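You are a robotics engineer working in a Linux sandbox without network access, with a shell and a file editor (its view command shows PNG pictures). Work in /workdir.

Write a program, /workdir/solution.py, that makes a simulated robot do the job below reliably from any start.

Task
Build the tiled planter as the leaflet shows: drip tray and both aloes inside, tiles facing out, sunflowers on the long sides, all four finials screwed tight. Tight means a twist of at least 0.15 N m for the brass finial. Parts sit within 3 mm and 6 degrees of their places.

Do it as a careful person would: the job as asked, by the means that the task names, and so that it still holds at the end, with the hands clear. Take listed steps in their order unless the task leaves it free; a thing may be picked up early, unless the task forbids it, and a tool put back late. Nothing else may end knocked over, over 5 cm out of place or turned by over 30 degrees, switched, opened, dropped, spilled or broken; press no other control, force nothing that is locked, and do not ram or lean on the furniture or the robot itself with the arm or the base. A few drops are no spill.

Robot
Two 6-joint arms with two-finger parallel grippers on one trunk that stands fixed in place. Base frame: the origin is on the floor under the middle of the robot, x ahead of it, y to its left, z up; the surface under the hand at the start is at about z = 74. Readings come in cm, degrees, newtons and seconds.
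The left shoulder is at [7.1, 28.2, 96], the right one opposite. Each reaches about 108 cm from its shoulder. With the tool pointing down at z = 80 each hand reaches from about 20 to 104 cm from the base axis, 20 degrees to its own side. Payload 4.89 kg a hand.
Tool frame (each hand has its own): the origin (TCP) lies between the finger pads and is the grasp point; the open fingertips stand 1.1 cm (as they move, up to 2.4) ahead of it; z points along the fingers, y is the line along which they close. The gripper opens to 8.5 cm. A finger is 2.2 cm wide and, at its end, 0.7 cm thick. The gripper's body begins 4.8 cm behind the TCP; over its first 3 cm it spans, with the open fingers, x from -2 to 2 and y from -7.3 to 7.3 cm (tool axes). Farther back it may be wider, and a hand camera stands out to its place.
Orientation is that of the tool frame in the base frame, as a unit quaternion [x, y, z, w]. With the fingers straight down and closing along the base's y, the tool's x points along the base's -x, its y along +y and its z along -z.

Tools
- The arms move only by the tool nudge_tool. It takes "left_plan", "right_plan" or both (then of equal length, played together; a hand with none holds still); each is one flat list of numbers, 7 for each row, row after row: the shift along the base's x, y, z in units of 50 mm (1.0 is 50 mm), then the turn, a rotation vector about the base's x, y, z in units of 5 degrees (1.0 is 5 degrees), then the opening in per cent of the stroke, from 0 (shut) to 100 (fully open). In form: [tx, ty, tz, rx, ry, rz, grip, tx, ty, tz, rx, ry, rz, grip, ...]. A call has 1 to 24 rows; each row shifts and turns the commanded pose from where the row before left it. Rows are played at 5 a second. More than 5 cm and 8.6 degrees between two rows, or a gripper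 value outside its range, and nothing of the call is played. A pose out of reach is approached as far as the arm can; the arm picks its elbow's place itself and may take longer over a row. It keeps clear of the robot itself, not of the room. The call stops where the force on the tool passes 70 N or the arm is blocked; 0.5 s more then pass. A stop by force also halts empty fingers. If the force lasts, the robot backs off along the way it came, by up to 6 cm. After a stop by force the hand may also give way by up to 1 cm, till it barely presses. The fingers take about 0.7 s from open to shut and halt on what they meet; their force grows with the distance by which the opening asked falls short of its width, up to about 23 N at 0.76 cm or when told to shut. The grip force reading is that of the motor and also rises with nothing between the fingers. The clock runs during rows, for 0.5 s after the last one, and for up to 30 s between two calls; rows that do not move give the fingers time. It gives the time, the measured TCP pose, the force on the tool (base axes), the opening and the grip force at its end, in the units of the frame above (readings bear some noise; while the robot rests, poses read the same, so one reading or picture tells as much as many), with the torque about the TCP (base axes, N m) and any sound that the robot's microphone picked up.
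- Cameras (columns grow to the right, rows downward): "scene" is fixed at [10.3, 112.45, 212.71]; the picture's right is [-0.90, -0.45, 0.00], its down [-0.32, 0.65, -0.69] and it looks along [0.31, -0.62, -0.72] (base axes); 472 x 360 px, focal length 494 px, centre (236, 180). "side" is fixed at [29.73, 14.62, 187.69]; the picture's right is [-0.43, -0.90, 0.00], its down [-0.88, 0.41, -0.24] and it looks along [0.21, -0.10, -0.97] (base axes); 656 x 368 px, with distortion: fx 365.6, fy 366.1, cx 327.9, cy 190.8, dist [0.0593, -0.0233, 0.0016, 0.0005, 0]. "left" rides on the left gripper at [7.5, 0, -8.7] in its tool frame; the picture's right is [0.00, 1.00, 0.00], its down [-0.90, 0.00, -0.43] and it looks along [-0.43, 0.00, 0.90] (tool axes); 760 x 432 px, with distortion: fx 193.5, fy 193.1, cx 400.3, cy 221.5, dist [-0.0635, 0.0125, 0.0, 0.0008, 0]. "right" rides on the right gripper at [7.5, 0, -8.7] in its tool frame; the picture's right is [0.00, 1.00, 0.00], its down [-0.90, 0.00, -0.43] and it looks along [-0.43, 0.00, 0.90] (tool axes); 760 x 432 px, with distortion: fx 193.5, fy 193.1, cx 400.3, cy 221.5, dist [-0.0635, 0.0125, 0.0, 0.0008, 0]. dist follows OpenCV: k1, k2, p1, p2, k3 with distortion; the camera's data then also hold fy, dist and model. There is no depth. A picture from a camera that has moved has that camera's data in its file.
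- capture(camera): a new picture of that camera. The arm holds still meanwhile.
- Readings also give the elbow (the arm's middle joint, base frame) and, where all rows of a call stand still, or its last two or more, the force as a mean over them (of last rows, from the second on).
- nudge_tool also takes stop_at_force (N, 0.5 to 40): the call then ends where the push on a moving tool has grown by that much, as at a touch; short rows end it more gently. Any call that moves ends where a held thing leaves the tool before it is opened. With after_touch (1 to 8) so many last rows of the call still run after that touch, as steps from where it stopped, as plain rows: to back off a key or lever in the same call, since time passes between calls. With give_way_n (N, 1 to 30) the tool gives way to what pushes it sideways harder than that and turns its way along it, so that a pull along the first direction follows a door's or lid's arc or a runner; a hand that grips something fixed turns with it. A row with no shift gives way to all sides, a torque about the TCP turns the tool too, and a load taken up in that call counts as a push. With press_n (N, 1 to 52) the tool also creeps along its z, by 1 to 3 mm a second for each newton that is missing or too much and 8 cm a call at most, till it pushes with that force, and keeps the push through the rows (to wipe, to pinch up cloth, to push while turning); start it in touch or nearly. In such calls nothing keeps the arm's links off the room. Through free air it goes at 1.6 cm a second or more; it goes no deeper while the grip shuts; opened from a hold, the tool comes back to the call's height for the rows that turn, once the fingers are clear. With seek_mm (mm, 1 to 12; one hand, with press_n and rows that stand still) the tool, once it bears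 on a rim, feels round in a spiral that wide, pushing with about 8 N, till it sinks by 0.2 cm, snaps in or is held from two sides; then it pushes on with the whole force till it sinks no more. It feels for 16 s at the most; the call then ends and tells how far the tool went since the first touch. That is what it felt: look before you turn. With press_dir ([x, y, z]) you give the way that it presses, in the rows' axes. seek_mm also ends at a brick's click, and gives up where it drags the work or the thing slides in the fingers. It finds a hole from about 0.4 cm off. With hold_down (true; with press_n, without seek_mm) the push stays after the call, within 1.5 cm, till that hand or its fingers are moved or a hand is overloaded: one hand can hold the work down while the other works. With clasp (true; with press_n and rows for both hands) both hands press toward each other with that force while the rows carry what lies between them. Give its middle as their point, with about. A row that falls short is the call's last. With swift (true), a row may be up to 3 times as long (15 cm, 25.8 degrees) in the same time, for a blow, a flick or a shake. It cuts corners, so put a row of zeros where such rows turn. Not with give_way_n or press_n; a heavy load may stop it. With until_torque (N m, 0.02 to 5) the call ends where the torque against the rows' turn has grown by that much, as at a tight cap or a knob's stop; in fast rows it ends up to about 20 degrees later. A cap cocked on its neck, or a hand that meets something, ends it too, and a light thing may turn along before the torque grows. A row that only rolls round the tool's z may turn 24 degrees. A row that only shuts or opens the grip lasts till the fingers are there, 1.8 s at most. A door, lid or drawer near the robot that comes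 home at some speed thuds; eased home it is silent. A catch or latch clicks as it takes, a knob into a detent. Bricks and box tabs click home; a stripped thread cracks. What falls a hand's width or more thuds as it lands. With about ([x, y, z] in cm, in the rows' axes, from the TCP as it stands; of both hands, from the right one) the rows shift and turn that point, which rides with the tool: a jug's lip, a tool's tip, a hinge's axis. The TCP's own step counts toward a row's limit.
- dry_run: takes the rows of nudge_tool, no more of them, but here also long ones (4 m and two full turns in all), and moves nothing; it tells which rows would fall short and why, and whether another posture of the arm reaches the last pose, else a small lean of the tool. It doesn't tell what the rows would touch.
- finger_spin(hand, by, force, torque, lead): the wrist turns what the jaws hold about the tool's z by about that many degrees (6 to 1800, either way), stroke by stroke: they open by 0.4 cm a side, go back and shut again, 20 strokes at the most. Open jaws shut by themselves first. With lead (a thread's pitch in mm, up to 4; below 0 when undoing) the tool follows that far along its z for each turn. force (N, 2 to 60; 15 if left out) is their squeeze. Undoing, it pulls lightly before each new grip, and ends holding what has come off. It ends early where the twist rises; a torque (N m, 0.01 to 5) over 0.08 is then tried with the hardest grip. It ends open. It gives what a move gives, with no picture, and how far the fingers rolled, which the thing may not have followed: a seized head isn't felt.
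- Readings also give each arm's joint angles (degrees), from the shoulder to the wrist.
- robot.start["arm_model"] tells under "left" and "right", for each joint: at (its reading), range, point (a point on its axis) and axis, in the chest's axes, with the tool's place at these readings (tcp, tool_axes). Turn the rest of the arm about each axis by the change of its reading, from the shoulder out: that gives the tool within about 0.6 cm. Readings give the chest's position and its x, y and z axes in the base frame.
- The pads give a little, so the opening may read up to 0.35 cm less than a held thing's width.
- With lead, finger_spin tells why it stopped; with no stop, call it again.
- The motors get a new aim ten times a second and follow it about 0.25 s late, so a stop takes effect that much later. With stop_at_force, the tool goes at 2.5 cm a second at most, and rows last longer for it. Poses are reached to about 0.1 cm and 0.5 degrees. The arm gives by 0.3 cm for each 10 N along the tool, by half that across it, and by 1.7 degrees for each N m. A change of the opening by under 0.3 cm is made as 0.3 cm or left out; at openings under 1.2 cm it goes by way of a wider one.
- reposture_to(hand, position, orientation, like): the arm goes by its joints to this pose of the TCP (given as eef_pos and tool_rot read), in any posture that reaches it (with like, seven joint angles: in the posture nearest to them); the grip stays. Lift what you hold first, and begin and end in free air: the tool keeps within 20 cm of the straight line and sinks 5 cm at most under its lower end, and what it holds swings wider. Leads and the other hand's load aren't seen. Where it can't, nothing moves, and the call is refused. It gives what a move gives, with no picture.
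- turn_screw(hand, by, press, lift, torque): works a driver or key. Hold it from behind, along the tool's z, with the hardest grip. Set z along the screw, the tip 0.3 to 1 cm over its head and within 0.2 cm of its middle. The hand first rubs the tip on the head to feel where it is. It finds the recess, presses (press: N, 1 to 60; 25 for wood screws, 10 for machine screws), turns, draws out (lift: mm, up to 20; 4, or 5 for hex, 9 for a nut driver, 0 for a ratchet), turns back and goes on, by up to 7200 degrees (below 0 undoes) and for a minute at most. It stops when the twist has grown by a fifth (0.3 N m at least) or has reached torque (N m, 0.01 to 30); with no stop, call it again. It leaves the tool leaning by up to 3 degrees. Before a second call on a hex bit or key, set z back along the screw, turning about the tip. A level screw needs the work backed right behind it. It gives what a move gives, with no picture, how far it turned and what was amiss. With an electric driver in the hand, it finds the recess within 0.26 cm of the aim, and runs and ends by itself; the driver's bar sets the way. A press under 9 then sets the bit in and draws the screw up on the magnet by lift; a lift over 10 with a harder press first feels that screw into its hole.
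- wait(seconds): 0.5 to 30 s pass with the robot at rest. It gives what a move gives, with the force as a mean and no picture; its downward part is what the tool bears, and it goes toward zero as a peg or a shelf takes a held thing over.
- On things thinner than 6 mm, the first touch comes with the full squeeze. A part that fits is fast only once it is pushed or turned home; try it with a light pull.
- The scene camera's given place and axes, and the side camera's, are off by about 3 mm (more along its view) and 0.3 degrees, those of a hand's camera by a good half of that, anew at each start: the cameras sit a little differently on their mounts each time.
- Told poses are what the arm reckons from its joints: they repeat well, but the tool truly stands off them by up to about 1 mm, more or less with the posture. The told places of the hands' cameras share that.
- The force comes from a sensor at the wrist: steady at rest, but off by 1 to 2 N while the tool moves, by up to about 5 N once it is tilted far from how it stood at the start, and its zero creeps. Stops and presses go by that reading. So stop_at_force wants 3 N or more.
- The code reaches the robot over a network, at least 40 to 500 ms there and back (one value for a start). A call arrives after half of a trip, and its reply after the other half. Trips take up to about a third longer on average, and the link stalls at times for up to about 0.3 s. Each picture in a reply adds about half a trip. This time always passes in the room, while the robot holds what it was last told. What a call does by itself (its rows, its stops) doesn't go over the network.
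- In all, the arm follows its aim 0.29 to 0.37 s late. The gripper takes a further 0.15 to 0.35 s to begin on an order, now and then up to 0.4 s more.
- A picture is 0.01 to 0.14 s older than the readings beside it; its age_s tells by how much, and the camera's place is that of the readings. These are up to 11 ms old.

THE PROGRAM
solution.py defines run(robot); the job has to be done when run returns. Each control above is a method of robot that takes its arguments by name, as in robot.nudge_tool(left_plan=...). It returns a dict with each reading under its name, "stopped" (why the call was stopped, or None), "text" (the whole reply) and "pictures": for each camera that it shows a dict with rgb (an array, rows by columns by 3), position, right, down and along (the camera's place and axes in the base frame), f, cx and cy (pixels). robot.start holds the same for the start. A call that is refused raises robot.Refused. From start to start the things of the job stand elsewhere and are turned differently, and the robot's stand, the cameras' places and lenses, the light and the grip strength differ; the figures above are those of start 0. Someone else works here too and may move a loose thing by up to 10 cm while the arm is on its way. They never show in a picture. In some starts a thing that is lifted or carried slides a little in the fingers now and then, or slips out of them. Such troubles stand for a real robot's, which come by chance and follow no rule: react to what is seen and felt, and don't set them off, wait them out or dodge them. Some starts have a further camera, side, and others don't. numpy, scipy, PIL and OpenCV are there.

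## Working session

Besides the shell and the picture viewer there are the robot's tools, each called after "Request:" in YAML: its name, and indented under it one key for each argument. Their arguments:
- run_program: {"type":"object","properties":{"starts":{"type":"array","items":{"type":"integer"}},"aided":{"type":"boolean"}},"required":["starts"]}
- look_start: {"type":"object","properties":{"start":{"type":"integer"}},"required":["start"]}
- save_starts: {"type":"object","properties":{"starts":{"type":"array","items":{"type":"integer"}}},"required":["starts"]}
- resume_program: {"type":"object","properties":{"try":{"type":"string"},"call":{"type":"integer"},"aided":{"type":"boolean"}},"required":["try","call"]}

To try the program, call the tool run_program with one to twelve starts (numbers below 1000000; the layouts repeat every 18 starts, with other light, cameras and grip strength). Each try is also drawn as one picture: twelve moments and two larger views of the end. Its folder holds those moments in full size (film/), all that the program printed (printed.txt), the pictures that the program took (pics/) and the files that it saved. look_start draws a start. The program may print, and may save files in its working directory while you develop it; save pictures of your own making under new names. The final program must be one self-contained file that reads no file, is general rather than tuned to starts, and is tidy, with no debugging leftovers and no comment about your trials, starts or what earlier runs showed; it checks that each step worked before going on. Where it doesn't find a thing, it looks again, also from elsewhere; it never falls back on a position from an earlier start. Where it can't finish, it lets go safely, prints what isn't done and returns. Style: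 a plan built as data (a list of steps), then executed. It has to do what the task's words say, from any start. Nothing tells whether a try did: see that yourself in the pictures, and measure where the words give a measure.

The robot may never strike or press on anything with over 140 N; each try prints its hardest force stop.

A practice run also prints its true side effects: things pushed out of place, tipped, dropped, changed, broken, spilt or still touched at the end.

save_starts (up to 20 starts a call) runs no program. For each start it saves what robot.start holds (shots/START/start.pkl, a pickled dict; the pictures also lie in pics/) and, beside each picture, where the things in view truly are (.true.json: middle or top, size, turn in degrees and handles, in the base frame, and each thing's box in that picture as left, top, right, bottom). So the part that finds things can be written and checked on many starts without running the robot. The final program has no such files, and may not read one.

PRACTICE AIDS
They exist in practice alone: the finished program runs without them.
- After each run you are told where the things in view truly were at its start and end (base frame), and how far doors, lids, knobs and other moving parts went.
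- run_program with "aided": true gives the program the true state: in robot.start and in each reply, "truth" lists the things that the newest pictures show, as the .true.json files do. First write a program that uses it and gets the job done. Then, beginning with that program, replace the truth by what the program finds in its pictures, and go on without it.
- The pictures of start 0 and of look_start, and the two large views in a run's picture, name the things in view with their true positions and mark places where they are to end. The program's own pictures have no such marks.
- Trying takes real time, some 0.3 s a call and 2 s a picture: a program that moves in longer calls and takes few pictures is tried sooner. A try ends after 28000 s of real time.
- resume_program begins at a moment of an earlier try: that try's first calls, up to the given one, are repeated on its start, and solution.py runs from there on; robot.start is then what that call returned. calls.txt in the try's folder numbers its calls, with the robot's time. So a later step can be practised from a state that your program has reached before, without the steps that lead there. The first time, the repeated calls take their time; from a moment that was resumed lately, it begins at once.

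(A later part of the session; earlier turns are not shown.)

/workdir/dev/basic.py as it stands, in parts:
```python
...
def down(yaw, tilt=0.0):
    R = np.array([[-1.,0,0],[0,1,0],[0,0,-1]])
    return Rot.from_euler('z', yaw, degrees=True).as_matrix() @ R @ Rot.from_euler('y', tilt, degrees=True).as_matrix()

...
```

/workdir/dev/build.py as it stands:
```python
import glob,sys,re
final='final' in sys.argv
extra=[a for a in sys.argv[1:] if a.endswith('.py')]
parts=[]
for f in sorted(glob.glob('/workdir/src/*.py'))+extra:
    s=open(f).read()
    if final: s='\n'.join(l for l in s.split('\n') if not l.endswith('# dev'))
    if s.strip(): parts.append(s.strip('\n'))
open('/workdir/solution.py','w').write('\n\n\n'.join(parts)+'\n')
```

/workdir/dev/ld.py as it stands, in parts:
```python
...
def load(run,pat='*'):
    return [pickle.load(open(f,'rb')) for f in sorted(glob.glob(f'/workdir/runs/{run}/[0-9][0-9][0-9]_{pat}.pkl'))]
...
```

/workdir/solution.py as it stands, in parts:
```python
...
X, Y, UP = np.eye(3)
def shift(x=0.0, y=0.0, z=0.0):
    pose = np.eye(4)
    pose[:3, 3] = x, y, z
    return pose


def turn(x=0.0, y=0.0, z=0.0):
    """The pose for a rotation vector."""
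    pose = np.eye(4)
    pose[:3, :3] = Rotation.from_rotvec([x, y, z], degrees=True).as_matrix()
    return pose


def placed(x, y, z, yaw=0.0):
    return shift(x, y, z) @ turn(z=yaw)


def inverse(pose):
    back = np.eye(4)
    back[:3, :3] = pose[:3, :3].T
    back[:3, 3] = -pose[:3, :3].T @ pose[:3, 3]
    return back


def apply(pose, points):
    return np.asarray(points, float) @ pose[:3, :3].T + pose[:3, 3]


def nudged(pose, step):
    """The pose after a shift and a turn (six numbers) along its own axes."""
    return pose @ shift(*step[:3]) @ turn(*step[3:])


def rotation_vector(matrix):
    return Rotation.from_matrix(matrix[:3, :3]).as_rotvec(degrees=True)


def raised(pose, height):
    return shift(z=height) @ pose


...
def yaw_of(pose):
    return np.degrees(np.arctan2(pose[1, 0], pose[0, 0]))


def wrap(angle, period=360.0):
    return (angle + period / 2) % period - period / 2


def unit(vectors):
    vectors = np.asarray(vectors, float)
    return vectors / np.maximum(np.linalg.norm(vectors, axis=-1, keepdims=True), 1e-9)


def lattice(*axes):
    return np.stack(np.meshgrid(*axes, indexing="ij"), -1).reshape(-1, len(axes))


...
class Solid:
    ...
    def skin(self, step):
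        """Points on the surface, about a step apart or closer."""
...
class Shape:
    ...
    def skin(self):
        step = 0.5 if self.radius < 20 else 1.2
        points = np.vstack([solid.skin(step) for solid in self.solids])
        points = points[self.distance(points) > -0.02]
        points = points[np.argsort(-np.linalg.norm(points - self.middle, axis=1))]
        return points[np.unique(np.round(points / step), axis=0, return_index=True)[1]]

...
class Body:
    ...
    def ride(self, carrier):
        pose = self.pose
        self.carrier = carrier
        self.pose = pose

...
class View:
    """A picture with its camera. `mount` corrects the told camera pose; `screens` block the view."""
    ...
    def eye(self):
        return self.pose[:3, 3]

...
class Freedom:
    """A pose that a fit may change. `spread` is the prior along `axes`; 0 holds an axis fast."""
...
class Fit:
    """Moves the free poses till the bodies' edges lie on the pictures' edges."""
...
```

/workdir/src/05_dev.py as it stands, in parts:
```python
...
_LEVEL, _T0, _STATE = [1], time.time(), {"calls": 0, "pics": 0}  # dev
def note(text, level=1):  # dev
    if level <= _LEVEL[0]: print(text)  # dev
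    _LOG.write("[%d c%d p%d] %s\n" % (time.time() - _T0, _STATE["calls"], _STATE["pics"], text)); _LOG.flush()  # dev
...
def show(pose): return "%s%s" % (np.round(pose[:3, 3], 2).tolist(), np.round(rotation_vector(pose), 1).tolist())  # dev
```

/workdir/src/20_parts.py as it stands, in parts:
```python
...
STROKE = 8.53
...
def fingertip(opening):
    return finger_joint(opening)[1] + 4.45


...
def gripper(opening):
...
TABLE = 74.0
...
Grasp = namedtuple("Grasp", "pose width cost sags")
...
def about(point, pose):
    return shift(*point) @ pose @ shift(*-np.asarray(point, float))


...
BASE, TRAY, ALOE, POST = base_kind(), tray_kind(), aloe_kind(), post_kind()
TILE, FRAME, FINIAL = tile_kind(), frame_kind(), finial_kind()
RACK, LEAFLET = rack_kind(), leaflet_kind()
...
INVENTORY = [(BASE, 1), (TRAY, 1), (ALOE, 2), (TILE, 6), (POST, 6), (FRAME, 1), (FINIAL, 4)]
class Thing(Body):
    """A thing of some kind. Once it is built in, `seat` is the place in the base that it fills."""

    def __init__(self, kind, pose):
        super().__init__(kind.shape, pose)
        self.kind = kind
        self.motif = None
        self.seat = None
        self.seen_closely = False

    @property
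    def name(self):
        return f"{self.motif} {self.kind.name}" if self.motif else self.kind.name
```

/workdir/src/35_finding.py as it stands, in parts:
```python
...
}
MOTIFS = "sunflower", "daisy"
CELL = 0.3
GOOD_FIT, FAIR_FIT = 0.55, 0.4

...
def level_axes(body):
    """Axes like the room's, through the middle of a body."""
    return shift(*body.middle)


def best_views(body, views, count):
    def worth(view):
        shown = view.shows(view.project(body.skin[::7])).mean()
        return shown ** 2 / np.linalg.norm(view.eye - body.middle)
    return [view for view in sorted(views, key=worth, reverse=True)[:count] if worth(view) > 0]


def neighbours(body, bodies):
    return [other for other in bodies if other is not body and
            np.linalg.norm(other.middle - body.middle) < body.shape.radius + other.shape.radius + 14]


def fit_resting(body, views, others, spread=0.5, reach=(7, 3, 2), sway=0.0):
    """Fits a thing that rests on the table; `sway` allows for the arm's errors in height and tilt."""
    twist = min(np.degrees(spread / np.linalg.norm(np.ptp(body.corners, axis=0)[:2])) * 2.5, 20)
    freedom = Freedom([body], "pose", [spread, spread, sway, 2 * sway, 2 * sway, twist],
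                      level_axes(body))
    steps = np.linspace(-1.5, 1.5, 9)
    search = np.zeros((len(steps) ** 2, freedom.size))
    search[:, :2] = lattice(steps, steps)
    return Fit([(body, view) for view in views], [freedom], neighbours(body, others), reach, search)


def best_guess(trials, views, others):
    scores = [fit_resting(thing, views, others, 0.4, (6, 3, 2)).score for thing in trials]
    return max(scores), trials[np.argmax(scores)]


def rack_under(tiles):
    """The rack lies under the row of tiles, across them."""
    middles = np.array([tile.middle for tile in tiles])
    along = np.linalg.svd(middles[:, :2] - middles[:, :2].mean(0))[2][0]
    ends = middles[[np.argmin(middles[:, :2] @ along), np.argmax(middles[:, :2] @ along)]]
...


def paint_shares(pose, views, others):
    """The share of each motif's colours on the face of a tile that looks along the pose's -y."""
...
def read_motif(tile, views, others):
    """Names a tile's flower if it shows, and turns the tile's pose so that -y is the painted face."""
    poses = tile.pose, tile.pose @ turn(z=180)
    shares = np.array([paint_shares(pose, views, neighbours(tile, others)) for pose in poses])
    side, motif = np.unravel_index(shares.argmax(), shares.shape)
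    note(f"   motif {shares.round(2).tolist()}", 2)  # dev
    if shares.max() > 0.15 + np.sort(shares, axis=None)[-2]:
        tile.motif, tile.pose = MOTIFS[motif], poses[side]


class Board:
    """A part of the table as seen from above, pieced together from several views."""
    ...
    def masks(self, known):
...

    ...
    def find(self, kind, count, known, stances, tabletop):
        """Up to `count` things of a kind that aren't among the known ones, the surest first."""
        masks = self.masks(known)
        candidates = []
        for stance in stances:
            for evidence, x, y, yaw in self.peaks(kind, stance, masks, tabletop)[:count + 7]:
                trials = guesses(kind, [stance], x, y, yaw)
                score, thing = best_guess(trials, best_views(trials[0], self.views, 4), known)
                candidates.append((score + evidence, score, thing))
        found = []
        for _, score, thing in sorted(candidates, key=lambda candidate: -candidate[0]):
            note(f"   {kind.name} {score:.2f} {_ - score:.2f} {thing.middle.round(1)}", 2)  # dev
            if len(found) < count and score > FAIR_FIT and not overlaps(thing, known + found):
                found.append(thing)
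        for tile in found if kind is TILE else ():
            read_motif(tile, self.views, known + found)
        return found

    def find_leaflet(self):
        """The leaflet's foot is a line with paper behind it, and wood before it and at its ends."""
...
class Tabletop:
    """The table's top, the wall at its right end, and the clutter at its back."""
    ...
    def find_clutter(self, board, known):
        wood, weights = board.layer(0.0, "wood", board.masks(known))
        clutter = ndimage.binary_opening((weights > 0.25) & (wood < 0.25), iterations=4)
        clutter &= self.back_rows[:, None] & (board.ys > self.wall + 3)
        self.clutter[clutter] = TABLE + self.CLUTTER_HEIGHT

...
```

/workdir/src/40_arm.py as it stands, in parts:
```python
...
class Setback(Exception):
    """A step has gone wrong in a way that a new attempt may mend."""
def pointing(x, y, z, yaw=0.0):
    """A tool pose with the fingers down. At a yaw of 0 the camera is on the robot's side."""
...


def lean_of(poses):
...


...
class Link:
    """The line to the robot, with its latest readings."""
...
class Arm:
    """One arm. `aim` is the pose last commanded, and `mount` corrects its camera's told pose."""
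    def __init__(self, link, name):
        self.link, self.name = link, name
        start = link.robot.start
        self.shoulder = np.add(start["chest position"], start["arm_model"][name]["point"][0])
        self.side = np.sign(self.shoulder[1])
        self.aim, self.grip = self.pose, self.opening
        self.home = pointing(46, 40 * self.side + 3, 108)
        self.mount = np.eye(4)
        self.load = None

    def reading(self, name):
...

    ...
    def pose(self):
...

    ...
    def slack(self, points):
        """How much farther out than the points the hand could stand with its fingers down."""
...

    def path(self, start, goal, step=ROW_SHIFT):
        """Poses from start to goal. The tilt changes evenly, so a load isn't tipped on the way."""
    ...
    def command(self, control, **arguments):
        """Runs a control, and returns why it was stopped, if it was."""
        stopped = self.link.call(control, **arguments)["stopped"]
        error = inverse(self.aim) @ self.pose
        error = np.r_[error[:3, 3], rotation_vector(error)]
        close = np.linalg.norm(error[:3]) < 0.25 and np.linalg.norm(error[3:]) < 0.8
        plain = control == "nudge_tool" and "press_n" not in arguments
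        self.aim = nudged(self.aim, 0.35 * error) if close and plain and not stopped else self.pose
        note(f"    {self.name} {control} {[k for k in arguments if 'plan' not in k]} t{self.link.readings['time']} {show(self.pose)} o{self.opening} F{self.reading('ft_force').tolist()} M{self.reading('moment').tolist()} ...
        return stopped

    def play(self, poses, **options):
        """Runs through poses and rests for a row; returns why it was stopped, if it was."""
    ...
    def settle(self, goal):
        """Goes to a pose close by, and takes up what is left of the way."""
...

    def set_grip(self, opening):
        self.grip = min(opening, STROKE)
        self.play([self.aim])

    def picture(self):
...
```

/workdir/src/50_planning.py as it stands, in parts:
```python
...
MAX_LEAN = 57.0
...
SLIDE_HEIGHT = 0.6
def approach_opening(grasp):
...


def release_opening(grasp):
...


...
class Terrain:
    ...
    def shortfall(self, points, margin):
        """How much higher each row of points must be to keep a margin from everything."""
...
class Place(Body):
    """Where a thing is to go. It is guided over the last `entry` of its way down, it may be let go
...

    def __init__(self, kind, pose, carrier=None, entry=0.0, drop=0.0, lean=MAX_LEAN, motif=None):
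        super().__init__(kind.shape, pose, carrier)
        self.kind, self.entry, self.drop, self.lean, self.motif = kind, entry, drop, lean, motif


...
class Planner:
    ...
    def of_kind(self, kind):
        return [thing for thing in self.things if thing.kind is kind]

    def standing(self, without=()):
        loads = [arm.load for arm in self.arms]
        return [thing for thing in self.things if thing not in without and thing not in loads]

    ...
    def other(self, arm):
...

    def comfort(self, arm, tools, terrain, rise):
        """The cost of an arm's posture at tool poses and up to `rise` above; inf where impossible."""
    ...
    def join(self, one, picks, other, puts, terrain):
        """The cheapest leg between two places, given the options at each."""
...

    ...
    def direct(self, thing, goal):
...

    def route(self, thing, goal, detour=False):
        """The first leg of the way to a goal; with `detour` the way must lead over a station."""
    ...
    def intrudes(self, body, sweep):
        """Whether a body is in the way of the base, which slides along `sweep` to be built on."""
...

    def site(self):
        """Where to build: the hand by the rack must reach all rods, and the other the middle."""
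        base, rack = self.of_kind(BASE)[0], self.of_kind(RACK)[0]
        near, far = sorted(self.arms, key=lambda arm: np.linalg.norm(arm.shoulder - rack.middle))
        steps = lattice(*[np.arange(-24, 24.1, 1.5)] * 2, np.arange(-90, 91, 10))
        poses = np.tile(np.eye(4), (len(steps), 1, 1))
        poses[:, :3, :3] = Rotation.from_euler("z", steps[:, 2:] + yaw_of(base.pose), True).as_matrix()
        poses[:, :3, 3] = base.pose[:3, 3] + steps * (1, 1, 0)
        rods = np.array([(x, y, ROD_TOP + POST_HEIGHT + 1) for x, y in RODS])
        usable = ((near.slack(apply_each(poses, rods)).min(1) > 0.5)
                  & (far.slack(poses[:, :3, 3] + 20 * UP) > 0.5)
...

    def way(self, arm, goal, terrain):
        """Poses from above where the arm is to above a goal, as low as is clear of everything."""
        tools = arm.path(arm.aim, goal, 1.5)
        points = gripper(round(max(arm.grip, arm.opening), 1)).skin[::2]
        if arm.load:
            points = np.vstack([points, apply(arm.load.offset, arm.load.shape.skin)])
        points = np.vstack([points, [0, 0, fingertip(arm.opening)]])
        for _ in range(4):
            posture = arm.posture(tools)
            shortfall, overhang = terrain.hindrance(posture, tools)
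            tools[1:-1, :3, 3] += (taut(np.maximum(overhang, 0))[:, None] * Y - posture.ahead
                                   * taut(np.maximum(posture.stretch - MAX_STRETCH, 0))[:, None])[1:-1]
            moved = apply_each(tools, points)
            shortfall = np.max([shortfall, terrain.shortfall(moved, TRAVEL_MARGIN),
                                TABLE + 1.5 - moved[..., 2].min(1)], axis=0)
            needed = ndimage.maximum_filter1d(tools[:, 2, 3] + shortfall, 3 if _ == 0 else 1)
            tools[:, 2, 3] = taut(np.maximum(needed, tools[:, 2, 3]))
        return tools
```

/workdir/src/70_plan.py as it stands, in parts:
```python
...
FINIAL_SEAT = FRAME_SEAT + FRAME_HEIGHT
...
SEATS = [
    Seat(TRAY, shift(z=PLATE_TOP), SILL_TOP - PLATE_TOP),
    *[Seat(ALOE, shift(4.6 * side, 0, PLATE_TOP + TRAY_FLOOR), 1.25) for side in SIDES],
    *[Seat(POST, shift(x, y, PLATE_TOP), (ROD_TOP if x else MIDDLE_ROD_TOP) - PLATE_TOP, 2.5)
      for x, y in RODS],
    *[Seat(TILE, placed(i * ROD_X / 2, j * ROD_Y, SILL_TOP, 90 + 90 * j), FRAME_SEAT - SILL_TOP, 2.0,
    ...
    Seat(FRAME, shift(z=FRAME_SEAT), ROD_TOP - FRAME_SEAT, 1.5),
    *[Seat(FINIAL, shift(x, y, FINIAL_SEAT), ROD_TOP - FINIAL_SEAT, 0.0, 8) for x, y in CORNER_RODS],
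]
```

```bash
cd /workdir && df -h . | tail -1 && sed -i 's/^MARGIN_COSTS = .*/MARGIN_COSTS = {0.05: 6.0, 0.2: 3.0, 0.5: 1.2, 1.0: 0.0}/' src/50_planning.py && cat > src/55_seeing.py <<'E'
# ---------------------------------------------------------------------------------------------
# Moving about and looking
# ---------------------------------------------------------------------------------------------

# Where each hand looks from first: x, y toward its own side, and yaw toward its own side.
SURVEY = (54, 36, 0), (54, 10, 0), (68, 10, 0), (83, 10, -90), (86, 36, -90), (70, 36, 0)
SECOND_SURVEY = (48, 24, 50), (62, 0, -50), (76, 20, 120), (76, 32, -140), (60, 30, 130)
SURVEY_HEIGHT = 104.0
WHOLE_TABLE = (34, 122), (-78, 64)


class Scout(Planner):
    """Moves the hands clear of everything, and keeps track of the things by their cameras."""

    def look(self, arm):
        view = View(arm.picture(), arm.mount, [body for each in self.arms for body in each.bodies])
        _dev_look(self, arm, view)  # dev
        return view

    def move(self, arm, poses):
        stopped = arm.play(poses)
        self.check_grip(arm)
        if stopped:
            raise Setback(f"the {arm.name} arm was stopped: {stopped}")

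    def check_grip(self, arm):
        if arm.load and arm.opening < arm.grasp.width - min(0.6 * arm.grasp.width, 0.9):
            thing, arm.load = arm.load, None
            thing.ride(None)
            thing.lost = True
            raise Setback(f"the {thing.name} slipped out of the fingers")

    def travel(self, arm, goal, opening=None):
        """Goes to the lowest safe pose above a goal; the other arm goes home first."""
        idle = self.other(arm)
        if np.linalg.norm(idle.aim[:3, 3] - idle.home[:3, 3]) > 2:
            self.fly(idle, idle.home)
        return self.fly(arm, goal, opening)

    def fly(self, arm, goal, opening=None):
        way = self.way(arm, goal, self.terrain(), opening or arm.grip)
        if way[0, 2, 3] > arm.aim[2, 3] + 0.3:
            self.move(arm, arm.path(arm.aim, way[0], 2.0)[1:])
        arm.grip = opening or arm.grip
        self.move(arm, way[::-2][::-1])
        return way[-1]

    def look_from(self, point, heading, distance=4.0):
        """A picture of a point from the side of `heading`, taken by the handiest arm that can."""
        terrain, poses = self.terrain(), []
        for aside in (0, 30, -30, 60, -60):
            for far in (distance, distance - 4, distance - 8):
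                spot = point + apply(turn(z=heading + aside), far * X)
                tool = pointing(*spot[:2], TABLE + 14, heading + aside + 180)
                tool = raised(tool, max(terrain.shortfall(apply(tool, gripper(STROKE).skin), 2.0), 0))
                poses += [(abs(aside) / 10 + distance - far + self.comfort(arm, tool[None], terrain, 1)[0]
                           + np.linalg.norm(arm.aim[:3, 3] - spot) / 15, arm, tool)
                          for arm in self.arms if not arm.load]
        cost, arm, tool = min(poses, key=lambda entry: entry[0])
        if np.isinf(cost):
            return []
        self.travel(arm, tool, STROKE)
        return [self.look(arm)]

    def survey(self, stations):
        views = []
        for arm in self.arms:
            for x, y, yaw in stations:
                goal = pointing(x, arm.side * y, SURVEY_HEIGHT, arm.side * yaw)
                if self.tabletop:
                    self.travel(arm, goal, STROKE)
                else:
                    self.move(arm, arm.path(arm.aim, goal)[1:])
                views.append(self.look(arm))
                arm.views.append(views[-1])
            self.move(arm, arm.path(arm.aim, arm.home)[1:])
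        return views

    def find_parts(self):
        """Maps the table, looking again from other places if parts are missing."""
        self.things, self.tabletop = [], None
        for arm in self.arms:
            arm.grip = STROKE
            self.move(arm, arm.path(arm.aim, raised(arm.aim, max(SURVEY_HEIGHT - arm.aim[2, 3], 0))))
        self.move(self.arms[1], self.arms[1].path(self.arms[1].aim, self.arms[1].home)[1:])
        board = Board(self.survey(SURVEY), *WHOLE_TABLE)
        self.tabletop, self.things = Tabletop(board), board.find_leaflet()
        for attempt in range(2):
            for kind, count in INVENTORY:
                self.things += board.find(kind, count - len(self.of_kind(kind)), self.things,
                                          kind.stances[:1 + attempt], self.tabletop)
                if kind is TILE and not self.of_kind(RACK) and len(self.of_kind(TILE)) == count:
                    self.things.append(rack_under(self.of_kind(TILE)))
            self.tabletop.find_clutter(board, self.things)
            missing = [kind.name for kind, count in INVENTORY if len(self.of_kind(kind)) < count]
            if not missing:
                return
            if not attempt:
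                board = Board(board.views + self.survey(SECOND_SURVEY), *WHOLE_TABLE)
        raise Setback(f"not found: {', '.join(missing)}")

    def calibrate(self):
        """Finds how each camera sits on its hand, from views all around one spot."""
        for arm in self.arms[::-1]:
            spot = self.base.middle
            toward = unit((arm.shoulder - spot) * (1, 1, 0))
            spot = spot + toward * max(4 - arm.slack(np.r_[spot[:2], 98]), 0)
            heading = np.degrees(np.arctan2(-toward[1], -toward[0])) + 10 * arm.side
            views = []
            for yaw, height in ((-120, 17), (-40, 23), (40, 17), (120, 23)):
                self.travel(arm, pointing(*spot[:2], TABLE + height, heading - arm.side * yaw))
                views.append(self.look(arm))
            near = [thing for thing in self.things if thing.kind not in (LEAFLET, RACK, ALOE)
                    and np.linalg.norm(thing.middle - spot) < 14 + thing.shape.radius]
            for thing in near:
                self.refit(thing, views)
            arm.views += views
            fit = Fit([(thing, view) for thing in near for view in views],
                      [Freedom([arm, *arm.views], "mount", [0.17] * 3 + [0.2] * 3)]
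                      + [resting_freedom(thing, 0.3) for thing in near], self.things, (5, 3, 2))
            note(f"mount {arm.name} {show(arm.mount)} {fit.score:.2f} doubt {fit.doubt[:6].round(3)} {[t.name for t in near]}")  # dev
            if fit.score < FAIR_FIT:
                raise Setback(f"the {arm.name} camera could not be calibrated")
        views = [view for arm in self.arms for view in arm.views]
        for thing in self.standing(self.of_kind(LEAFLET)):
            fit_resting(thing, best_views(thing, views, 5), self.things, 0.3, (5, 3, 2))

    def read_tiles(self):
        """Looks at both faces of the tiles whose flower has not shown yet."""
        for tile in self.of_kind(TILE):
            for side in (-90, 90):
                if not tile.motif:
                    views = self.look_from(tile.middle, yaw_of(tile.pose) + side)
                    for each in self.of_kind(TILE):
                        if not each.motif:
                            read_motif(each, views, self.things)
        motifs = [tile.motif for tile in self.of_kind(TILE)]
        if any(motifs.count(motif) != count for motif, count in MOTIFS.items()):
            for tile in self.of_kind(TILE):
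                tile.motif = None
            raise Setback("the flowers on the tiles could not be told apart")

    def refit(self, thing, views):
        """Updates the pose of a thing that rests; tells whether it is there."""
        others = neighbours(thing, self.things)
        if thing is self.base:
            return self.refit_base(views)
        starts = 1 if thing.seen_closely else stance_of(thing).starts
        trials = [Thing(thing.kind, about(thing.middle, turn(z=stance_of(thing).period * k / starts))
                        @ thing.pose) for k in range(starts)]
        fits = [fit_resting(trial, views, others, 0.3, (10, 4, 2)) for trial in trials]
        best = np.argmax([fit.score for fit in fits])
        note(f"  refit {thing.name} {show(trials[best].pose)} moved {show(inverse(thing.pose) @ trials[best].pose)} score {fits[best].score:.2f} support {fits[best].support:.0f} {_dev_truth(trials[best])}", 2)  # dev
        if fits[best].score < PRESENT:
            return False
        thing.pose, thing.seen_closely = trials[best].pose, True
        return True

    def refit_base(self, views):
        base, before = self.base, self.base.pose
        base.pose = placed(*before[:2, 3], TABLE, yaw_of(before))
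        parts = [thing for thing in self.things if thing is base or thing.carrier is base
                 and thing.kind not in (ALOE, TRAY)]
        freedom = resting_freedom(base, 0.25, sway=0.08)
        fit = Fit([(part, view) for part in parts for view in views], [freedom], self.things,
                  (9, 4, 2), search_grid(freedom))
        note(f"  base {show(base.pose)} moved {show(inverse(before) @ base.pose)} score {fit.score:.2f} support {fit.support:.0f} doubt {fit.doubt.round(3)} {_dev_truth(base)}", 2)  # dev
        if fit.score < PRESENT:
            base.pose = before
        return fit.score >= PRESENT

    def refit_load(self, arm, view):
        """Updates how a held thing lies between the pads, in case it has slid."""
        thing, before = arm.load, arm.load.offset
        pads = shift(z=fingertip(arm.opening) - 0.7)
        results = []
        for slide, twist, reach in ((0.03, 0.4, (3, 2)), (0.3, 4.0, (14, 6, 3, 2))):
            thing.offset = before
            freedom = Freedom([thing], "offset", [slide, 0.02, slide, 0.3, twist, 0.3], pads)
            steps = lattice(*[np.linspace(-2, 2, 9) if free else [0] for free in (1, 0, 1, 0, 1, 0)])
            fit = Fit([(thing, view)], [freedom], (), reach, steps if slide > 0.1 else None)
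            results.append((fit.score, thing.offset))
            note(f"  hold {thing.name} {show(inverse(pads) @ thing.offset @ inverse(before) @ pads)} foot {(thing.offset - before)[:3, 3].round(2)} score {fit.score:.2f} support {fit.support:.0f} {_dev_truth(thing)}", 2)  # dev
        (firm_score, firm), (loose_score, loose) = results
        thing.offset = loose if loose_score > firm_score + 0.08 else firm

    def search(self, thing):
        """Finds a thing that is not where it was: first around that place, then anywhere."""
        middle, others = thing.middle, self.standing([thing])
        thing.lost = True
        stances = thing.kind.stances
        views = [view for heading in (180, 60, -60) for view in self.look_around(middle, heading)]
        reach = 15 + thing.shape.radius
        area = [(max(at - reach, low), min(at + reach, high))
                for at, (low, high) in zip(middle, WHOLE_TABLE)]
        found = Board(views, *area).find(thing.kind, 1, others, stances, self.tabletop)
        if not found:
            board = Board(self.survey(SURVEY), *WHOLE_TABLE)
            found = board.find(thing.kind, 1, others, stances, self.tabletop)
        if not found:
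            raise Setback(f"the {thing.name} was not found again")
        thing.ride(None)
        thing.pose, thing.seen_closely, thing.lost = found[0].pose, False, False
        note(f"found {thing.name} at {show(thing.pose)} {_dev_truth(thing)}")  # dev

    def look_around(self, point, heading):
        arm = max(self.arms, key=lambda arm: min(arm.slack(point + 22 * UP), 10)
                  - np.linalg.norm(arm.aim[:3, 3] - point) / 10)
        spot = np.r_[point[:2], TABLE + 24]
        spot[1] = max(spot[1], self.tabletop.wall + 22)
        spot += unit((arm.shoulder - spot) * (1, 1, 0)) * max(2 - arm.slack(spot), 0)
        self.travel(arm, pointing(*spot, heading + 180), STROKE)
        return [self.look(arm)]
E
cat > src/60_work.py <<'E'
# ---------------------------------------------------------------------------------------------
# Handling the parts
# ---------------------------------------------------------------------------------------------

TOUCH = 3.5
THREAD_LENGTH, THREAD_PITCH, TWIST = 0.65, 1.0, 0.22


class Builder(Scout):
    """Carries out the steps of the plan."""

    def take(self, thing, goal, detour):
        """Picks a thing up; returns the place on its way to the goal that this grasp serves."""
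        leg = None
        for _ in range(8):
            if thing.lost:
                self.search(thing)
            leg = leg or self.route(thing, goal, detour)
            if not leg.pick:
                raise Setback(f"there is no way to bring the {thing.name} to its place")
            arm, hand = leg.pick.arm, leg.pick.hand
            note(f"take {thing.name} {show(thing.pose)} {arm.name} lean {lean_of(thing.pose @ hand):.0f} cost {leg.cost:.1f} to {show(leg.place.pose)}")  # dev
            expected = thing.pose @ hand
            hover = self.travel(arm, expected, approach_opening(leg.pick.grasp))
            if not self.refit(thing, [self.look(arm)]):
                thing.lost, leg = True, None
                continue
            tool = thing.pose @ hand
            change = inverse(expected) @ tool
            off, turned_by = np.linalg.norm(change[:3, 3]), np.linalg.norm(rotation_vector(change))
            if off > 0.4 or turned_by > 5:
                leg = None
            elif off < 0.2 and turned_by < 2.5:
                self.grasp(thing, leg.pick, hover[2, 3])
                return leg.place
        raise Setback(f"the {thing.name} could not be located well enough")

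    def grasp(self, thing, option, height):
        arm, tool = option.arm, thing.pose @ option.hand
        arm.settle(raised(tool, height - tool[2, 3]))
        if arm.lower(tool, 0.6, TOUCH) > 0.2:
            thing.seen_closely = False
            raise Setback(f"the fingers met something on their way to the {thing.name}")
        arm.set_grip(0.0)
        note(f"  grasp opening {arm.opening} of {option.grasp.width} err {show(inverse(tool) @ arm.pose)} F {arm.reading('ft_force')}", 2)  # dev
        if abs(arm.opening - option.grasp.width) > 0.3:
            arm.set_grip(approach_opening(option.grasp))
            thing.seen_closely = False
            raise Setback(f"the fingers missed the {thing.name}")
        error = inverse(arm.pose) @ tool
        arm.load, arm.grasp = thing, option.grasp
        thing.carrier, thing.seat = arm, None
        thing.offset = (shift(error[0, 3], 0, error[2, 3]) @ turn(y=rotation_vector(error)[1])
                        @ inverse(option.hand))

    def put_option(self, arm, place):
        held = arm.grasp._replace(pose=inverse(arm.load.offset))
        options = self.options(place, self.terrain(), release_opening, place.entry + 2, [held], [arm])
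        return next(iter(options.values()), None)

    def line_up(self, arm, place):
        """Holds the load right above a place; returns the tool's pose at the end of the way down."""
        for _ in range(5):
            option = self.put_option(arm, place)
            if not option:
                raise Setback(f"the {arm.load.name} can't be set down as it is held")
            alike = option.hand @ arm.load.offset
            expected = place.pose @ option.hand
            self.travel(arm, expected)
            view = self.look(arm)
            self.refit_load(arm, view)
            if place.carrier and not self.refit(place.carrier, [view]):
                place.carrier.lost = True
                raise Setback(f"the {place.carrier.name} is not where it was")
            tool = place.pose @ alike @ inverse(arm.load.offset)
            change = inverse(expected) @ tool
            if np.linalg.norm(change[:3, 3]) < 0.25 and np.linalg.norm(rotation_vector(change)) < 2:
                arm.settle(raised(tool, place.entry + 0.7))
                return raised(tool, option.drop)
        raise Setback(f"the {arm.load.name} could not be lined up")

    def insert(self, arm, place):
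        """Lowers the load into a place, feeling for the way in if it lands on an edge."""
        for _ in range(3):
            tool = self.line_up(arm, place)
            mouth = place.pose[2, 3] + place.entry - 0.45
            for feels in range(3):
                depth = arm.load.pose[2, 3] - mouth
                short = arm.lower(raised(arm.aim, -depth), 1.2, TOUCH) if place.entry > 1 and depth > 0 else 0
                if short < 0.15:
                    arm.lower(raised(arm.aim, tool[2, 3] - arm.aim[2, 3] - 0.1), 0.6, TOUCH)
                self.check_grip(arm)
                left = arm.pose[2, 3] - tool[2, 3]
                note(f"  insert {arm.load.name} left {left:.2f} lateral {(arm.pose - tool)[:2, 3].round(2)} F {arm.reading('ft_force')} {_dev_truth(arm.load)}", 1 if left > 0.3 else 2)  # dev
                if left < (min(0.45, 0.55 * place.entry) if place.entry else 0.6):
                    return
                if not place.entry or feels == 2:
                    break
                arm.play([arm.aim] * 3, press_n=6, seek_mm=3, press_dir=[0, 0, -1])
                note(f"  seek {arm.link.readings['stopped']} lateral {(arm.pose - tool)[:3, 3].round(2)}")  # dev
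        raise Setback(f"the {arm.load.name} does not go in")

    def release(self, arm, place):
        thing = arm.load
        arm.set_grip(release_opening(arm.grasp))
        alike = min(thing.kind.turns, key=lambda alike: np.linalg.norm(place.pose @ alike - thing.pose))
        arm.load, thing.carrier = None, place.carrier if place.carrier is self.base else None
        thing.pose = place.pose @ alike

    def bring(self, thing, goal, detour=False):
        """Moves a thing till it is held at a goal, and returns the arm that holds it there."""
        for _ in range(4):
            place = self.take(thing, goal, detour)
            arm = thing.carrier
            self.insert(arm, place)
            if place is goal:
                return arm
            self.release(arm, place)
            if detour:
                return None
        raise Setback(f"the {thing.name} could not be brought to its place")

    def set_down(self, arm):
        """Puts whatever a hand holds on a free place."""
        thing = arm.load
        here = Place(thing.kind, placed(*thing.pose[:2, 3], TABLE, yaw_of(thing.pose)))
        if arm.grasp.sags:
            arm.lower(raised(arm.aim, -2.0), 2.0, 3 * TOUCH)
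            self.release(arm, here)
            return
        stations = self.stations(thing, here, self.terrain())
        place = next((place for _, place in zip(range(200), stations) if self.put_option(arm, place)), None)
        if not place:
            raise Setback(f"there is no room to put the {thing.name} down")
        self.insert(arm, place)
        self.release(arm, place)

    def recover(self):
        """Empties the hands, and finds what is lost."""
        for arm in self.arms:
            if arm.load:
                self.set_down(arm)
        for thing in self.things:
            if thing.lost:
                self.search(thing)

    def place_of(self, seat):
        return Place(seat.kind, seat.pose, self.base, seat.entry, seat.drop, seat.lean)

    def prepare_site(self):
        """Clears a place that the hands can reach, and slides the base there."""
        self.reserved = self.site()
        site = Place(BASE, self.reserved[-1])
        for thing in self.standing([self.base]):
            if thing.kind.grasps and self.intrudes(thing, self.reserved):
                goal = self.place_of(next(seat for seat in SEATS if seat.kind is thing.kind))
                goal.carrier = site
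                self.bring(thing, goal, detour=True)
        if np.linalg.norm(site.pose - self.base.pose) > 0.1:
            self.take(self.base, site, False)
            arm = self.base.carrier
            sweep = self.sweep(self.base.pose, site.pose, 20)
            tools = [raised(pose, SLIDE_HEIGHT) @ inverse(self.base.offset) for pose in sweep]
            self.move(arm, arm.path(arm.aim, tools[0], 0.2)[1:])
            self.move(arm, tools)
            arm.lower(raised(arm.aim, -SLIDE_HEIGHT), SLIDE_HEIGHT, 3 * TOUCH)
            self.release(arm, site)
            self.fly(arm, raised(arm.aim, 8), STROKE)
            self.base.lost = not self.refit_base([self.look(arm)])
            if self.base.lost or np.linalg.norm(self.base.middle - site.middle) > 1.0:
                raise Setback("the base did not arrive at its site")
        self.reserved = [self.base.pose]

    def supply(self, seat):
        """The loose part that is easiest to bring to a seat."""
        place = self.place_of(seat)
        loose = [thing for thing in self.of_kind(seat.kind)
                 if thing.seat is None and thing.motif == seat.motif]
        return min(loose, key=lambda thing: min(self.direct(thing, place).cost, 30)
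                   + np.linalg.norm(thing.middle - place.middle) / 20)

    def fit_part(self, seat):
        thing, place = self.supply(seat), self.place_of(seat)
        arm = self.bring(thing, place)
        self.release(arm, place)
        self.confirm(thing, seat, arm)

    def screw_on(self, seat):
        finial = self.supply(seat)
        start = self.place_of(seat._replace(pose=raised(seat.pose, THREAD_LENGTH)))
        arm = self.bring(finial, start)
        for _ in range(5):
            stopped = arm.command("finger_spin", hand=arm.name, by=720, lead=THREAD_PITCH,
                                  torque=TWIST, force=15)
            note(f"  spin {stopped} z {arm.pose[2, 3] - self.base.pose[2, 3]:.2f}")  # dev
            if stopped:
                break
        self.release(arm, self.place_of(seat))
        if not stopped or "twist" not in stopped:
            raise Setback("the finial did not come tight")
        self.confirm(finial, seat, arm)

    def misfit(self, thing, views):
        """How far a built-in part is from its seat, in cm and degrees; inf if it isn't seen."""
        seated = thing.offset
        if not self.refit_base(views):
            return np.inf, np.inf
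        axes = shift(*apply(seated, thing.shape.middle))
        spread = [0.12, 0.12, 0.25, 1.2, 1.2, 2.0]
        fit = Fit([(thing, view) for view in views], [Freedom([thing], "offset", spread, axes)],
                  neighbours(thing, self.things), (6, 3, 2))
        error, thing.offset = inverse(axes) @ thing.offset @ inverse(seated) @ axes, seated
        note(f"  misfit {thing.name} {show(error)} score {fit.score:.2f} support {fit.support:.0f} doubt {fit.doubt.round(2)} {_dev_truth(thing)}", 2)  # dev
        if fit.score < PRESENT:
            return np.inf, np.inf
        return np.linalg.norm(error[:3, 3]), np.linalg.norm(rotation_vector(error))

    def confirm(self, thing, seat, arm):
        """Checks in new pictures that a part sits in its seat."""
        self.fly(arm, raised(arm.aim, 2), max(arm.grip, 5.0))
        views = [self.look(arm)]
        if seat.motif:
            views += self.look_from(thing.middle, yaw_of(thing.pose) - 90)
            note(f"  paint {paint_shares(thing.pose, views, neighbours(thing, self.things)).round(2)}", 2)  # dev
        self.misfit(thing, views)
        thing.seat = seat

    def stand_clear(self):
        for arm in self.arms:
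            self.fly(arm, arm.home)
E
python3 - <<'E'
p='src/40_arm.py'; s=open(p).read()
s=s.replace('''    def set_grip(self''','''    def lower(self, goal, careful, force):
        """Goes down till it touches, slowly over the last `careful` cm; returns the height left."""
        slow = raised(goal, min(careful, max(self.aim[2, 3] - goal[2, 3], 0)))
        self.play([*self.path(self.aim, slow, 0.5)[1:], *self.path(slow, goal, 0.15)[1:]],
                  stop_at_force=force)
        return self.pose[2, 3] - goal[2, 3]

    def set_grip(self''')
s=s.replace('''        self.mount = np.eye(4)
        self.load = None
''','''        self.mount, self.views = np.eye(4), []
        self.load, self.grasp = None, None
''')
s=s.replace('''        self.aim = nudged(self.aim, 0.35 * error) if close and plain and not stopped else self.pose
''','''        self.aim = nudged(self.aim, 0.35 * error) if close and plain and not stopped else self.pose
        if control == "finger_spin":
            self.grip = self.opening
''')
open(p,'w').write(s)
p='src/20_parts.py'; s=open(p).read()
s=s.replace("        self.seen_closely = False\n","        self.seen_closely = False\n        self.lost = False\n")
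open(p,'w').write(s)
p='src/35_finding.py'; s=open(p).read()
a=s.index('def fit_resting'); b=s.index('def best_guess')
s=s[:a]+'''def stance_of(thing):
    """The stance that a thing is nearest to."""
    return min(thing.kind.stances or BASE.stances,
               key=lambda stance: abs(stance.pose[2, 2] - abs(thing.pose[2, 2])))


def resting_freedom(body, spread, sway=0.0):
    """The freedom of a thing on the table; `sway` allows for the arm's errors in height and tilt."""
    twist = min(np.degrees(spread / np.linalg.norm(np.ptp(body.corners, axis=0)[:2])) * 2.5, 20)
    if not stance_of(body).period:
        twist = 0
    return Freedom([body], "pose", [spread, spread, sway, 2 * sway, 2 * sway, twist], level_axes(body))


def search_grid(freedom):
    """Steps to try along a freedom's first two axes."""
    steps = np.linspace(-1.5, 1.5, 9)
    return np.pad(lattice(steps, steps), ((0, 0), (0, freedom.size - 2)))


def fit_resting(body, views, others, spread, reach):
    freedom = resting_freedom(body, spread)
    return Fit([(body, view) for view in views], [freedom], neighbours(body, others), reach,
               search_grid(freedom))


'''+s[b:]
s=s.replace('MOTIFS = "sunflower", "daisy"','MOTIFS = {"sunflower": 4, "daisy": 2}').replace("tile.motif, tile.pose = MOTIFS[motif], poses[side]","tile.motif, tile.pose = list(MOTIFS)[motif], poses[side]")
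s=s.replace("GOOD_FIT, FAIR_FIT = 0.55, 0.4","FAIR_FIT, PRESENT = 0.4, 0.35")
s=s.replace('''        masks = self.masks(known)
        candidates = []
        for stance in stances:''','''        masks = self.masks(known)
        candidates = []
        for stance in stances if count else ():''')
s=s.replace("        self.clutter[clutter] = TABLE + self.CLUTTER_HEIGHT","        self.clutter = np.float32(clutter * (TABLE + self.CLUTTER_HEIGHT))")
open(p,'w').write(s)
p='src/50_planning.py'; s=open(p).read()
s=s.replace('''        return [thing for thing in self.things if thing not in without and thing not in loads]''','''        return [thing for thing in self.things
                if thing not in without and thing not in loads and not thing.lost]''')
s=s.replace('''    def standing(self''','''    @property
    def base(self):
        return self.of_kind(BASE)[0]

    def standing(self''')
s=s.replace("base, rack = self.of_kind(BASE)[0], self.of_kind(RACK)[0]","base, rack = self.base, self.of_kind(RACK)[0]")
s=s.replace("def way(self, arm, goal, terrain):","def way(self, arm, goal, terrain, opening):")
s=s.replace('''        points = gripper(round(max(arm.grip, arm.opening), 1)).skin[::2]
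''','''        points = np.vstack([gripper(round(max(width, arm.opening * bool(arm.load)), 1)).skin[::2]
                            for width in (arm.opening, opening)])
''')
s=s.replace("        points = np.vstack([points, [0, 0, fingertip(arm.opening)]])\n","        points = np.vstack([points, [0, 0, fingertip(opening)]])\n")
s=s.replace("lean=MAX_LEAN, motif=None):","lean=MAX_LEAN):").replace("self.kind, self.entry, self.drop, self.lean, self.motif = kind, entry, drop, lean, motif","self.kind, self.entry, self.drop, self.lean = kind, entry, drop, lean")
open(p,'w').write(s)
p='src/70_plan.py'; s=open(p).read()
s=s.replace("ROD_TOP - FINIAL_SEAT, 0.0, 8) for","ROD_TOP - FINIAL_SEAT - THREAD_LENGTH, 0.0, 8)\n      for")
s+='''
Step = namedtuple("Step", "name action arguments", defaults=((),))

PLAN = [
    Step("find the parts", Builder.find_parts),
    Step("calibrate the cameras", Builder.calibrate),
    Step("tell the tiles apart", Builder.read_tiles),
    Step("stand the base within reach", Builder.prepare_site),
    *[Step(f"fit the {seat.motif or ''} {seat.kind.name}".replace("  ", " "), Builder.fit_part, (seat,))
      for seat in SEATS if seat.kind is not FINIAL],
    *[Step("screw on a finial", Builder.screw_on, (seat,)) for seat in SEATS if seat.kind is FINIAL],
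    Step("stand clear", Builder.stand_clear),
]
ATTEMPTS = 4


def carry_out(builder, step):
    for _ in range(ATTEMPTS):
        try:
            builder.recover()
            step.action(builder, *step.arguments)
            return True
        except Setback as setback:
            print(f"{step.name}: {setback}")
            note(f"SETBACK {step.name}: {setback}", 9)  # dev
    return False


def run(robot):
    link = Link(robot)
    builder = Builder([Arm(link, name) for name in ("left", "right")])
    first = _dev_resume(builder)  # dev
    for number, step in enumerate(PLAN):
        if number < first: continue  # dev
        if not _dev_step(builder, number, step): return  # dev
        if not carry_out(builder, step):
            print("Not done:", "; ".join(left.name for left in PLAN[number:]))
            return
    print("The planter is built.")
'''
open(p,'w').write(s)
E
cat >> src/05_dev.py <<'E'
_CFG = {}  # dev
def _dev_truth(thing):  # dev
    os_ = [o for o in (_STATE.get("truth") or []) if isinstance(o, dict) and thing.kind.name in o["name"].split()[-1]]  # dev
    if not os_: return ""  # dev
    o = min(os_, key=lambda o: np.linalg.norm(np.array(o["centre"]) - thing.middle))  # dev
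    return "TRUTH d%s yaw %.0f" % ((thing.middle - o["centre"]).round(2).tolist(), wrap(yaw_of(thing.pose) - o.get("yaw", 0), 90))  # dev
def _dev_dump(b):  # dev
    idx = {id(t): i for i, t in enumerate(b.things)}; idx.update({id(a): a.name for a in b.arms})  # dev
    return {"things": [(t.kind.name, t.offset, idx.get(id(t.carrier)), t.motif, None if t.seat is None else [s is t.seat for s in SEATS].index(True), t.seen_closely, t.lost) for t in b.things], "reserved": b.reserved, "read": {k: v for k, v in b.arms[0].link.readings.items() if k not in ("pictures", "text", "truth")},  # dev
            "arms": [(a.aim, a.grip, a.mount, idx.get(id(a.load)), a.grasp and tuple(a.grasp)) for a in b.arms], "calls": _STATE["calls"], "truth": _STATE.get("truth")}  # dev
def _dev_load(b, d):  # dev
    kinds = {k.name: k for k in (BASE, TRAY, ALOE, POST, TILE, FRAME, FINIAL, RACK, LEAFLET)}  # dev
    b.things = [Thing(kinds[r[0]], r[1]) for r in d["things"]]; b.reserved = d["reserved"]  # dev
    for t, r in zip(b.things, d["things"]): t.carrier = None if r[2] is None else b.arms[r[2] == "right"] if isinstance(r[2], str) else b.things[r[2]]; t.motif = r[3]; t.seat = None if r[4] is None else SEATS[r[4]]; t.seen_closely, t.lost = r[5:7]  # dev
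    for a, r in zip(b.arms, d["arms"]): a.aim, a.grip, a.mount = r[:3]; a.load = None if r[3] is None else b.things[r[3]]; a.grasp = r[4] and Grasp(*r[4])  # dev
def _dev_look(b, arm, view):  # dev
    pickle.dump({**_dev_dump(b), "cam": arm.name, "view": (view.told, view.focal, view.centre, view.lens)}, open("look%04d.pkl" % _STATE["calls"], "wb"))  # dev
def _dev_step(b, number, step):  # dev
    note(f"== {number} {step.name} t{b.arms[0].link.readings['time']} cpu {time.process_time():.0f}", 2)  # dev
    if b.tabletop: pickle.dump(_dev_dump(b), open("step%02d.pkl" % number, "wb"))  # dev
    if number == 1 or (b.tabletop and _STATE.pop("resumed", 0)): pickle.dump((b.tabletop.__dict__, b.arms[0].link.robot.start.get("arm_model") or _STATE.get("model")), open("top.pkl", "wb"))  # dev
    return number < _CFG.get("until", 99)  # dev
def _dev_resume(b):  # dev
    if "resume" not in _CFG: return 0  # dev
    run_, n = _CFG["resume"]; d = pickle.load(open(f"/workdir/runs/{run_}/step{n:02d}.pkl", "rb")); _dev_load(b, d); _STATE["calls"] = d["calls"]; _STATE["resumed"] = 1  # dev
    b.tabletop = Tabletop.__new__(Tabletop); b.tabletop.__dict__, _STATE["model"] = pickle.load(open(f"/workdir/runs/{run_}/top.pkl", "rb"))  # dev
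    return n  # dev
E
python3 - <<'E'
p='/workdir/dev/build.py'; s=open(p).read()
s=s.replace("open('/workdir/solution.py'","cfg=[a for a in sys.argv[1:] if a.startswith('{')]\nif cfg and not final: parts.append('_CFG.update(%s)'%cfg[0])\nopen('/workdir/solution.py'")
open(p,'w').write(s)
E
python3 dev/build.py '{"until":13}' && python3 -c "import solution" && rm -f log.txt; python3 -m pyflakes solution.py 2>&1 | head
```

```text
/dev/vda        252G  2.7G   79G   4% /
python3.13: No module named pyflakes
```

Request:
run_program:
  starts: [0]
  aided: true

```text
start 0: the program ran to its end; ended at 617 s after 293 calls; force stops 0; side effects: none; picture: runs/013_start0/film.png
truly, at the start (base frame, cm): planter base middle [68.5, -3.0, 80.1], turned -90.0 degrees; grooved post middle [69.4, 32.1, 78.1], turned 118.0 degrees; grooved post middle [57.1, 29.1, 78.1], turned 50.0 degrees; grooved post middle [82.3, 28.1, 78.1], turned -57.0 degrees; grooved post middle [56.0, 37.3, 78.1], turned -89.0 degrees; grooved post middle [48.8, 29.6, 78.1], turned 71.0 degrees; grooved post middle [72.6, 27.1, 78.1], turned 154.0 degrees; sunflower tile middle [55.0, 16.9, 78.6], turned -84.0 degrees; sunflower tile middle [63.0, 17.7, 78.6], turned -84.0 degrees; sunflower tile middle [67.0, 18.1, 78.6], turned -84.0 degrees; sunflower tile middle [74.9, 19.0, 78.6], turned -84.0 degrees; daisy tile middle [59.0, 17.3, 78.6], turned -84.0 degrees; daisy tile middle [70.9, 18.6, 78.6], turned -84.0 degrees; zinc drip tray middle [62.7, -29.3, 75.7], turned -88.0 degrees; potted aloe middle [51.7, -31.4, 80.4], turned -41.0 degrees; potted aloe middle [53.4, -13.0, 80.4], turned 91.0 degrees
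truly, at the end (base frame, cm): planter base middle [68.5, -3.0, 80.1], turned -90.0 degrees; grooved post middle [63.9, -3.1, 79.9], turned 90.0 degrees; grooved post middle [63.9, -12.1, 79.9], turned 90.0 degrees; grooved post middle [73.1, -3.0, 79.9], turned -180.0 degrees; grooved post middle [63.9, 6.1, 79.9], turned -90.0 degrees; grooved post middle [73.1, 6.2, 79.9], turned -1.0 degrees; grooved post middle [73.1, -12.2, 79.9], turned 180.0 degrees; sunflower tile middle [55.0, 16.9, 78.6], turned -84.0 degrees; sunflower tile middle [63.0, 17.7, 78.6], turned -84.0 degrees; sunflower tile middle [67.0, 18.1, 78.6], turned -84.0 degrees; sunflower tile middle [74.9, 19.0, 78.6], turned -84.0 degrees; daisy tile middle [59.0, 17.3, 78.6], turned -84.0 degrees; daisy tile middle [70.9, 18.6, 78.6], turned -84.0 degrees; zinc drip tray middle [68.5, -3.0, 77.5], turned -90.0 degrees; potted aloe middle [68.5, 1.6, 82.6], turned -56.0 degrees; potted aloe middle [68.5, -7.6, 82.6], turned 106.0 degrees
3 doubt [0.029 0.016 0.011 0.033 0.089 0.178] ['base']
site [68.54, -2.97, 73.84][0.1, 0.2, 90.0] -> [68.54, -2.97, 73.84][0.0, 0.0, 90.0] cost 4.0
take finial [79.18, 9.22, 75.22][32.0, 85.8, -32.0] left lean 0 cost 11.1 to [78.0, 38.6, 75.22][-69.3, 69.3, 69.3]
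take finial [79.3, 9.45, 75.22][34.2, 85.2, -34.2] left lean 0 cost 11.1 to [78.0, 38.6, 75.22][-69.3, 69.3, 69.3]
take finial [79.38, 9.7, 75.22][36.9, 84.4, -36.9] left lean 0 cost 11.1 to [78.0, 38.6, 75.22][-69.3, 69.3, 69.3]
take finial [79.38, 9.93, 75.22][39.9, 83.5, -39.9] left lean 0 cost 11.1 to [78.0, 38.6, 75.22][-69.3, 69.3, 69.3]
take finial [79.57, 9.63, 75.22][44.7, 81.7, -44.7] right lean 20 cost 15.5 to [76.0, -20.6, 75.22][69.3, 69.3, -69.3]
take finial [79.79, 9.98, 75.22][46.6, 81.0, -46.6] right lean 20 cost 15.5 to [76.0, -20.6, 75.22][69.3, 69.3, -69.3]
stand the base within reach: the fingers missed the finial
site [68.54, -2.97, 73.84][0.1, 0.2, 90.0] -> [68.54, -2.97, 73.84][0.0, 0.0, 90.0] cost 4.0
take finial [79.74, 9.88, 75.22][45.5, 81.4, -45.5] left lean 0 cost 12.4 to [78.0, 38.6, 75.22][-69.3, 69.3, 69.3]
take finial [79.52, 7.36, 75.22][-26.7, 87.1, 26.7] left lean 20 cost 13.9 to [78.0, 38.6, 75.22][-69.3, 69.3, 69.3]
take tray [62.89, -29.13, 74.0][0.0, 0.0, 92.1] right lean 12 cost 2.8 to [68.55, -2.97, 75.67][0.1, 0.2, 90.0]
take aloe [53.53, -12.94, 74.0][0.0, 0.0, 0.0] right lean 31 cost 5.4 to [68.55, -7.53, 76.14][-0.0, 0.0, 90.1]
take aloe [51.74, -31.37, 74.0][0.0, 0.0, 0.0] left lean 31 cost 5.9 to [68.56, 1.7, 76.14][-0.0, -0.0, 90.2]
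take post [72.64, 27.11, 74.0][0.0, 0.0, 63.6] left lean 0 cost 2.9 to [73.15, -12.13, 75.66][0.1, -0.0, 90.1]
take post [57.15, 29.09, 74.0][0.0, 0.0, 49.5] left lean 0 cost 1.4 to [64.03, -12.16, 75.64][0.0, -0.1, 90.1]
  insert post left 9.40 lateral [ 0.02 -0.03] F [-0.2  0.1  0.1] TRUTH d[0.07, -0.02, -0.05] yaw 0
  seek None lateral [ 0.08 -0.07  2.95]
take post [82.33, 28.09, 74.0][0.0, 0.0, 32.9] left lean 0 cost 1.5 to [73.14, -2.99, 75.68][-0.1, -0.1, 90.0]
take post [69.47, 32.06, 74.0][0.0, 0.0, 28.0] left lean 0 cost 1.5 to [64.01, -3.01, 75.67][0.1, 0.1, 90.1]
take post [48.84, 29.52, 74.0][0.0, 0.0, 70.3] left lean 0 cost 1.5 to [73.1, 6.17, 75.67][0.0, -0.1, 90.2]
  insert post left 9.14 lateral [-0.   -0.02] F [-0.6 -0.4  1.3] TRUTH d[0.02, -0.13, -0.3] yaw 0
  seek None lateral [-0.03 -0.1   1.28]
take post [56.01, 37.3, 74.0][0.0, 0.0, 0.7] left lean 0 cost 1.4 to [64.03, 6.19, 75.71][0.1, 0.1, 90.0]
```

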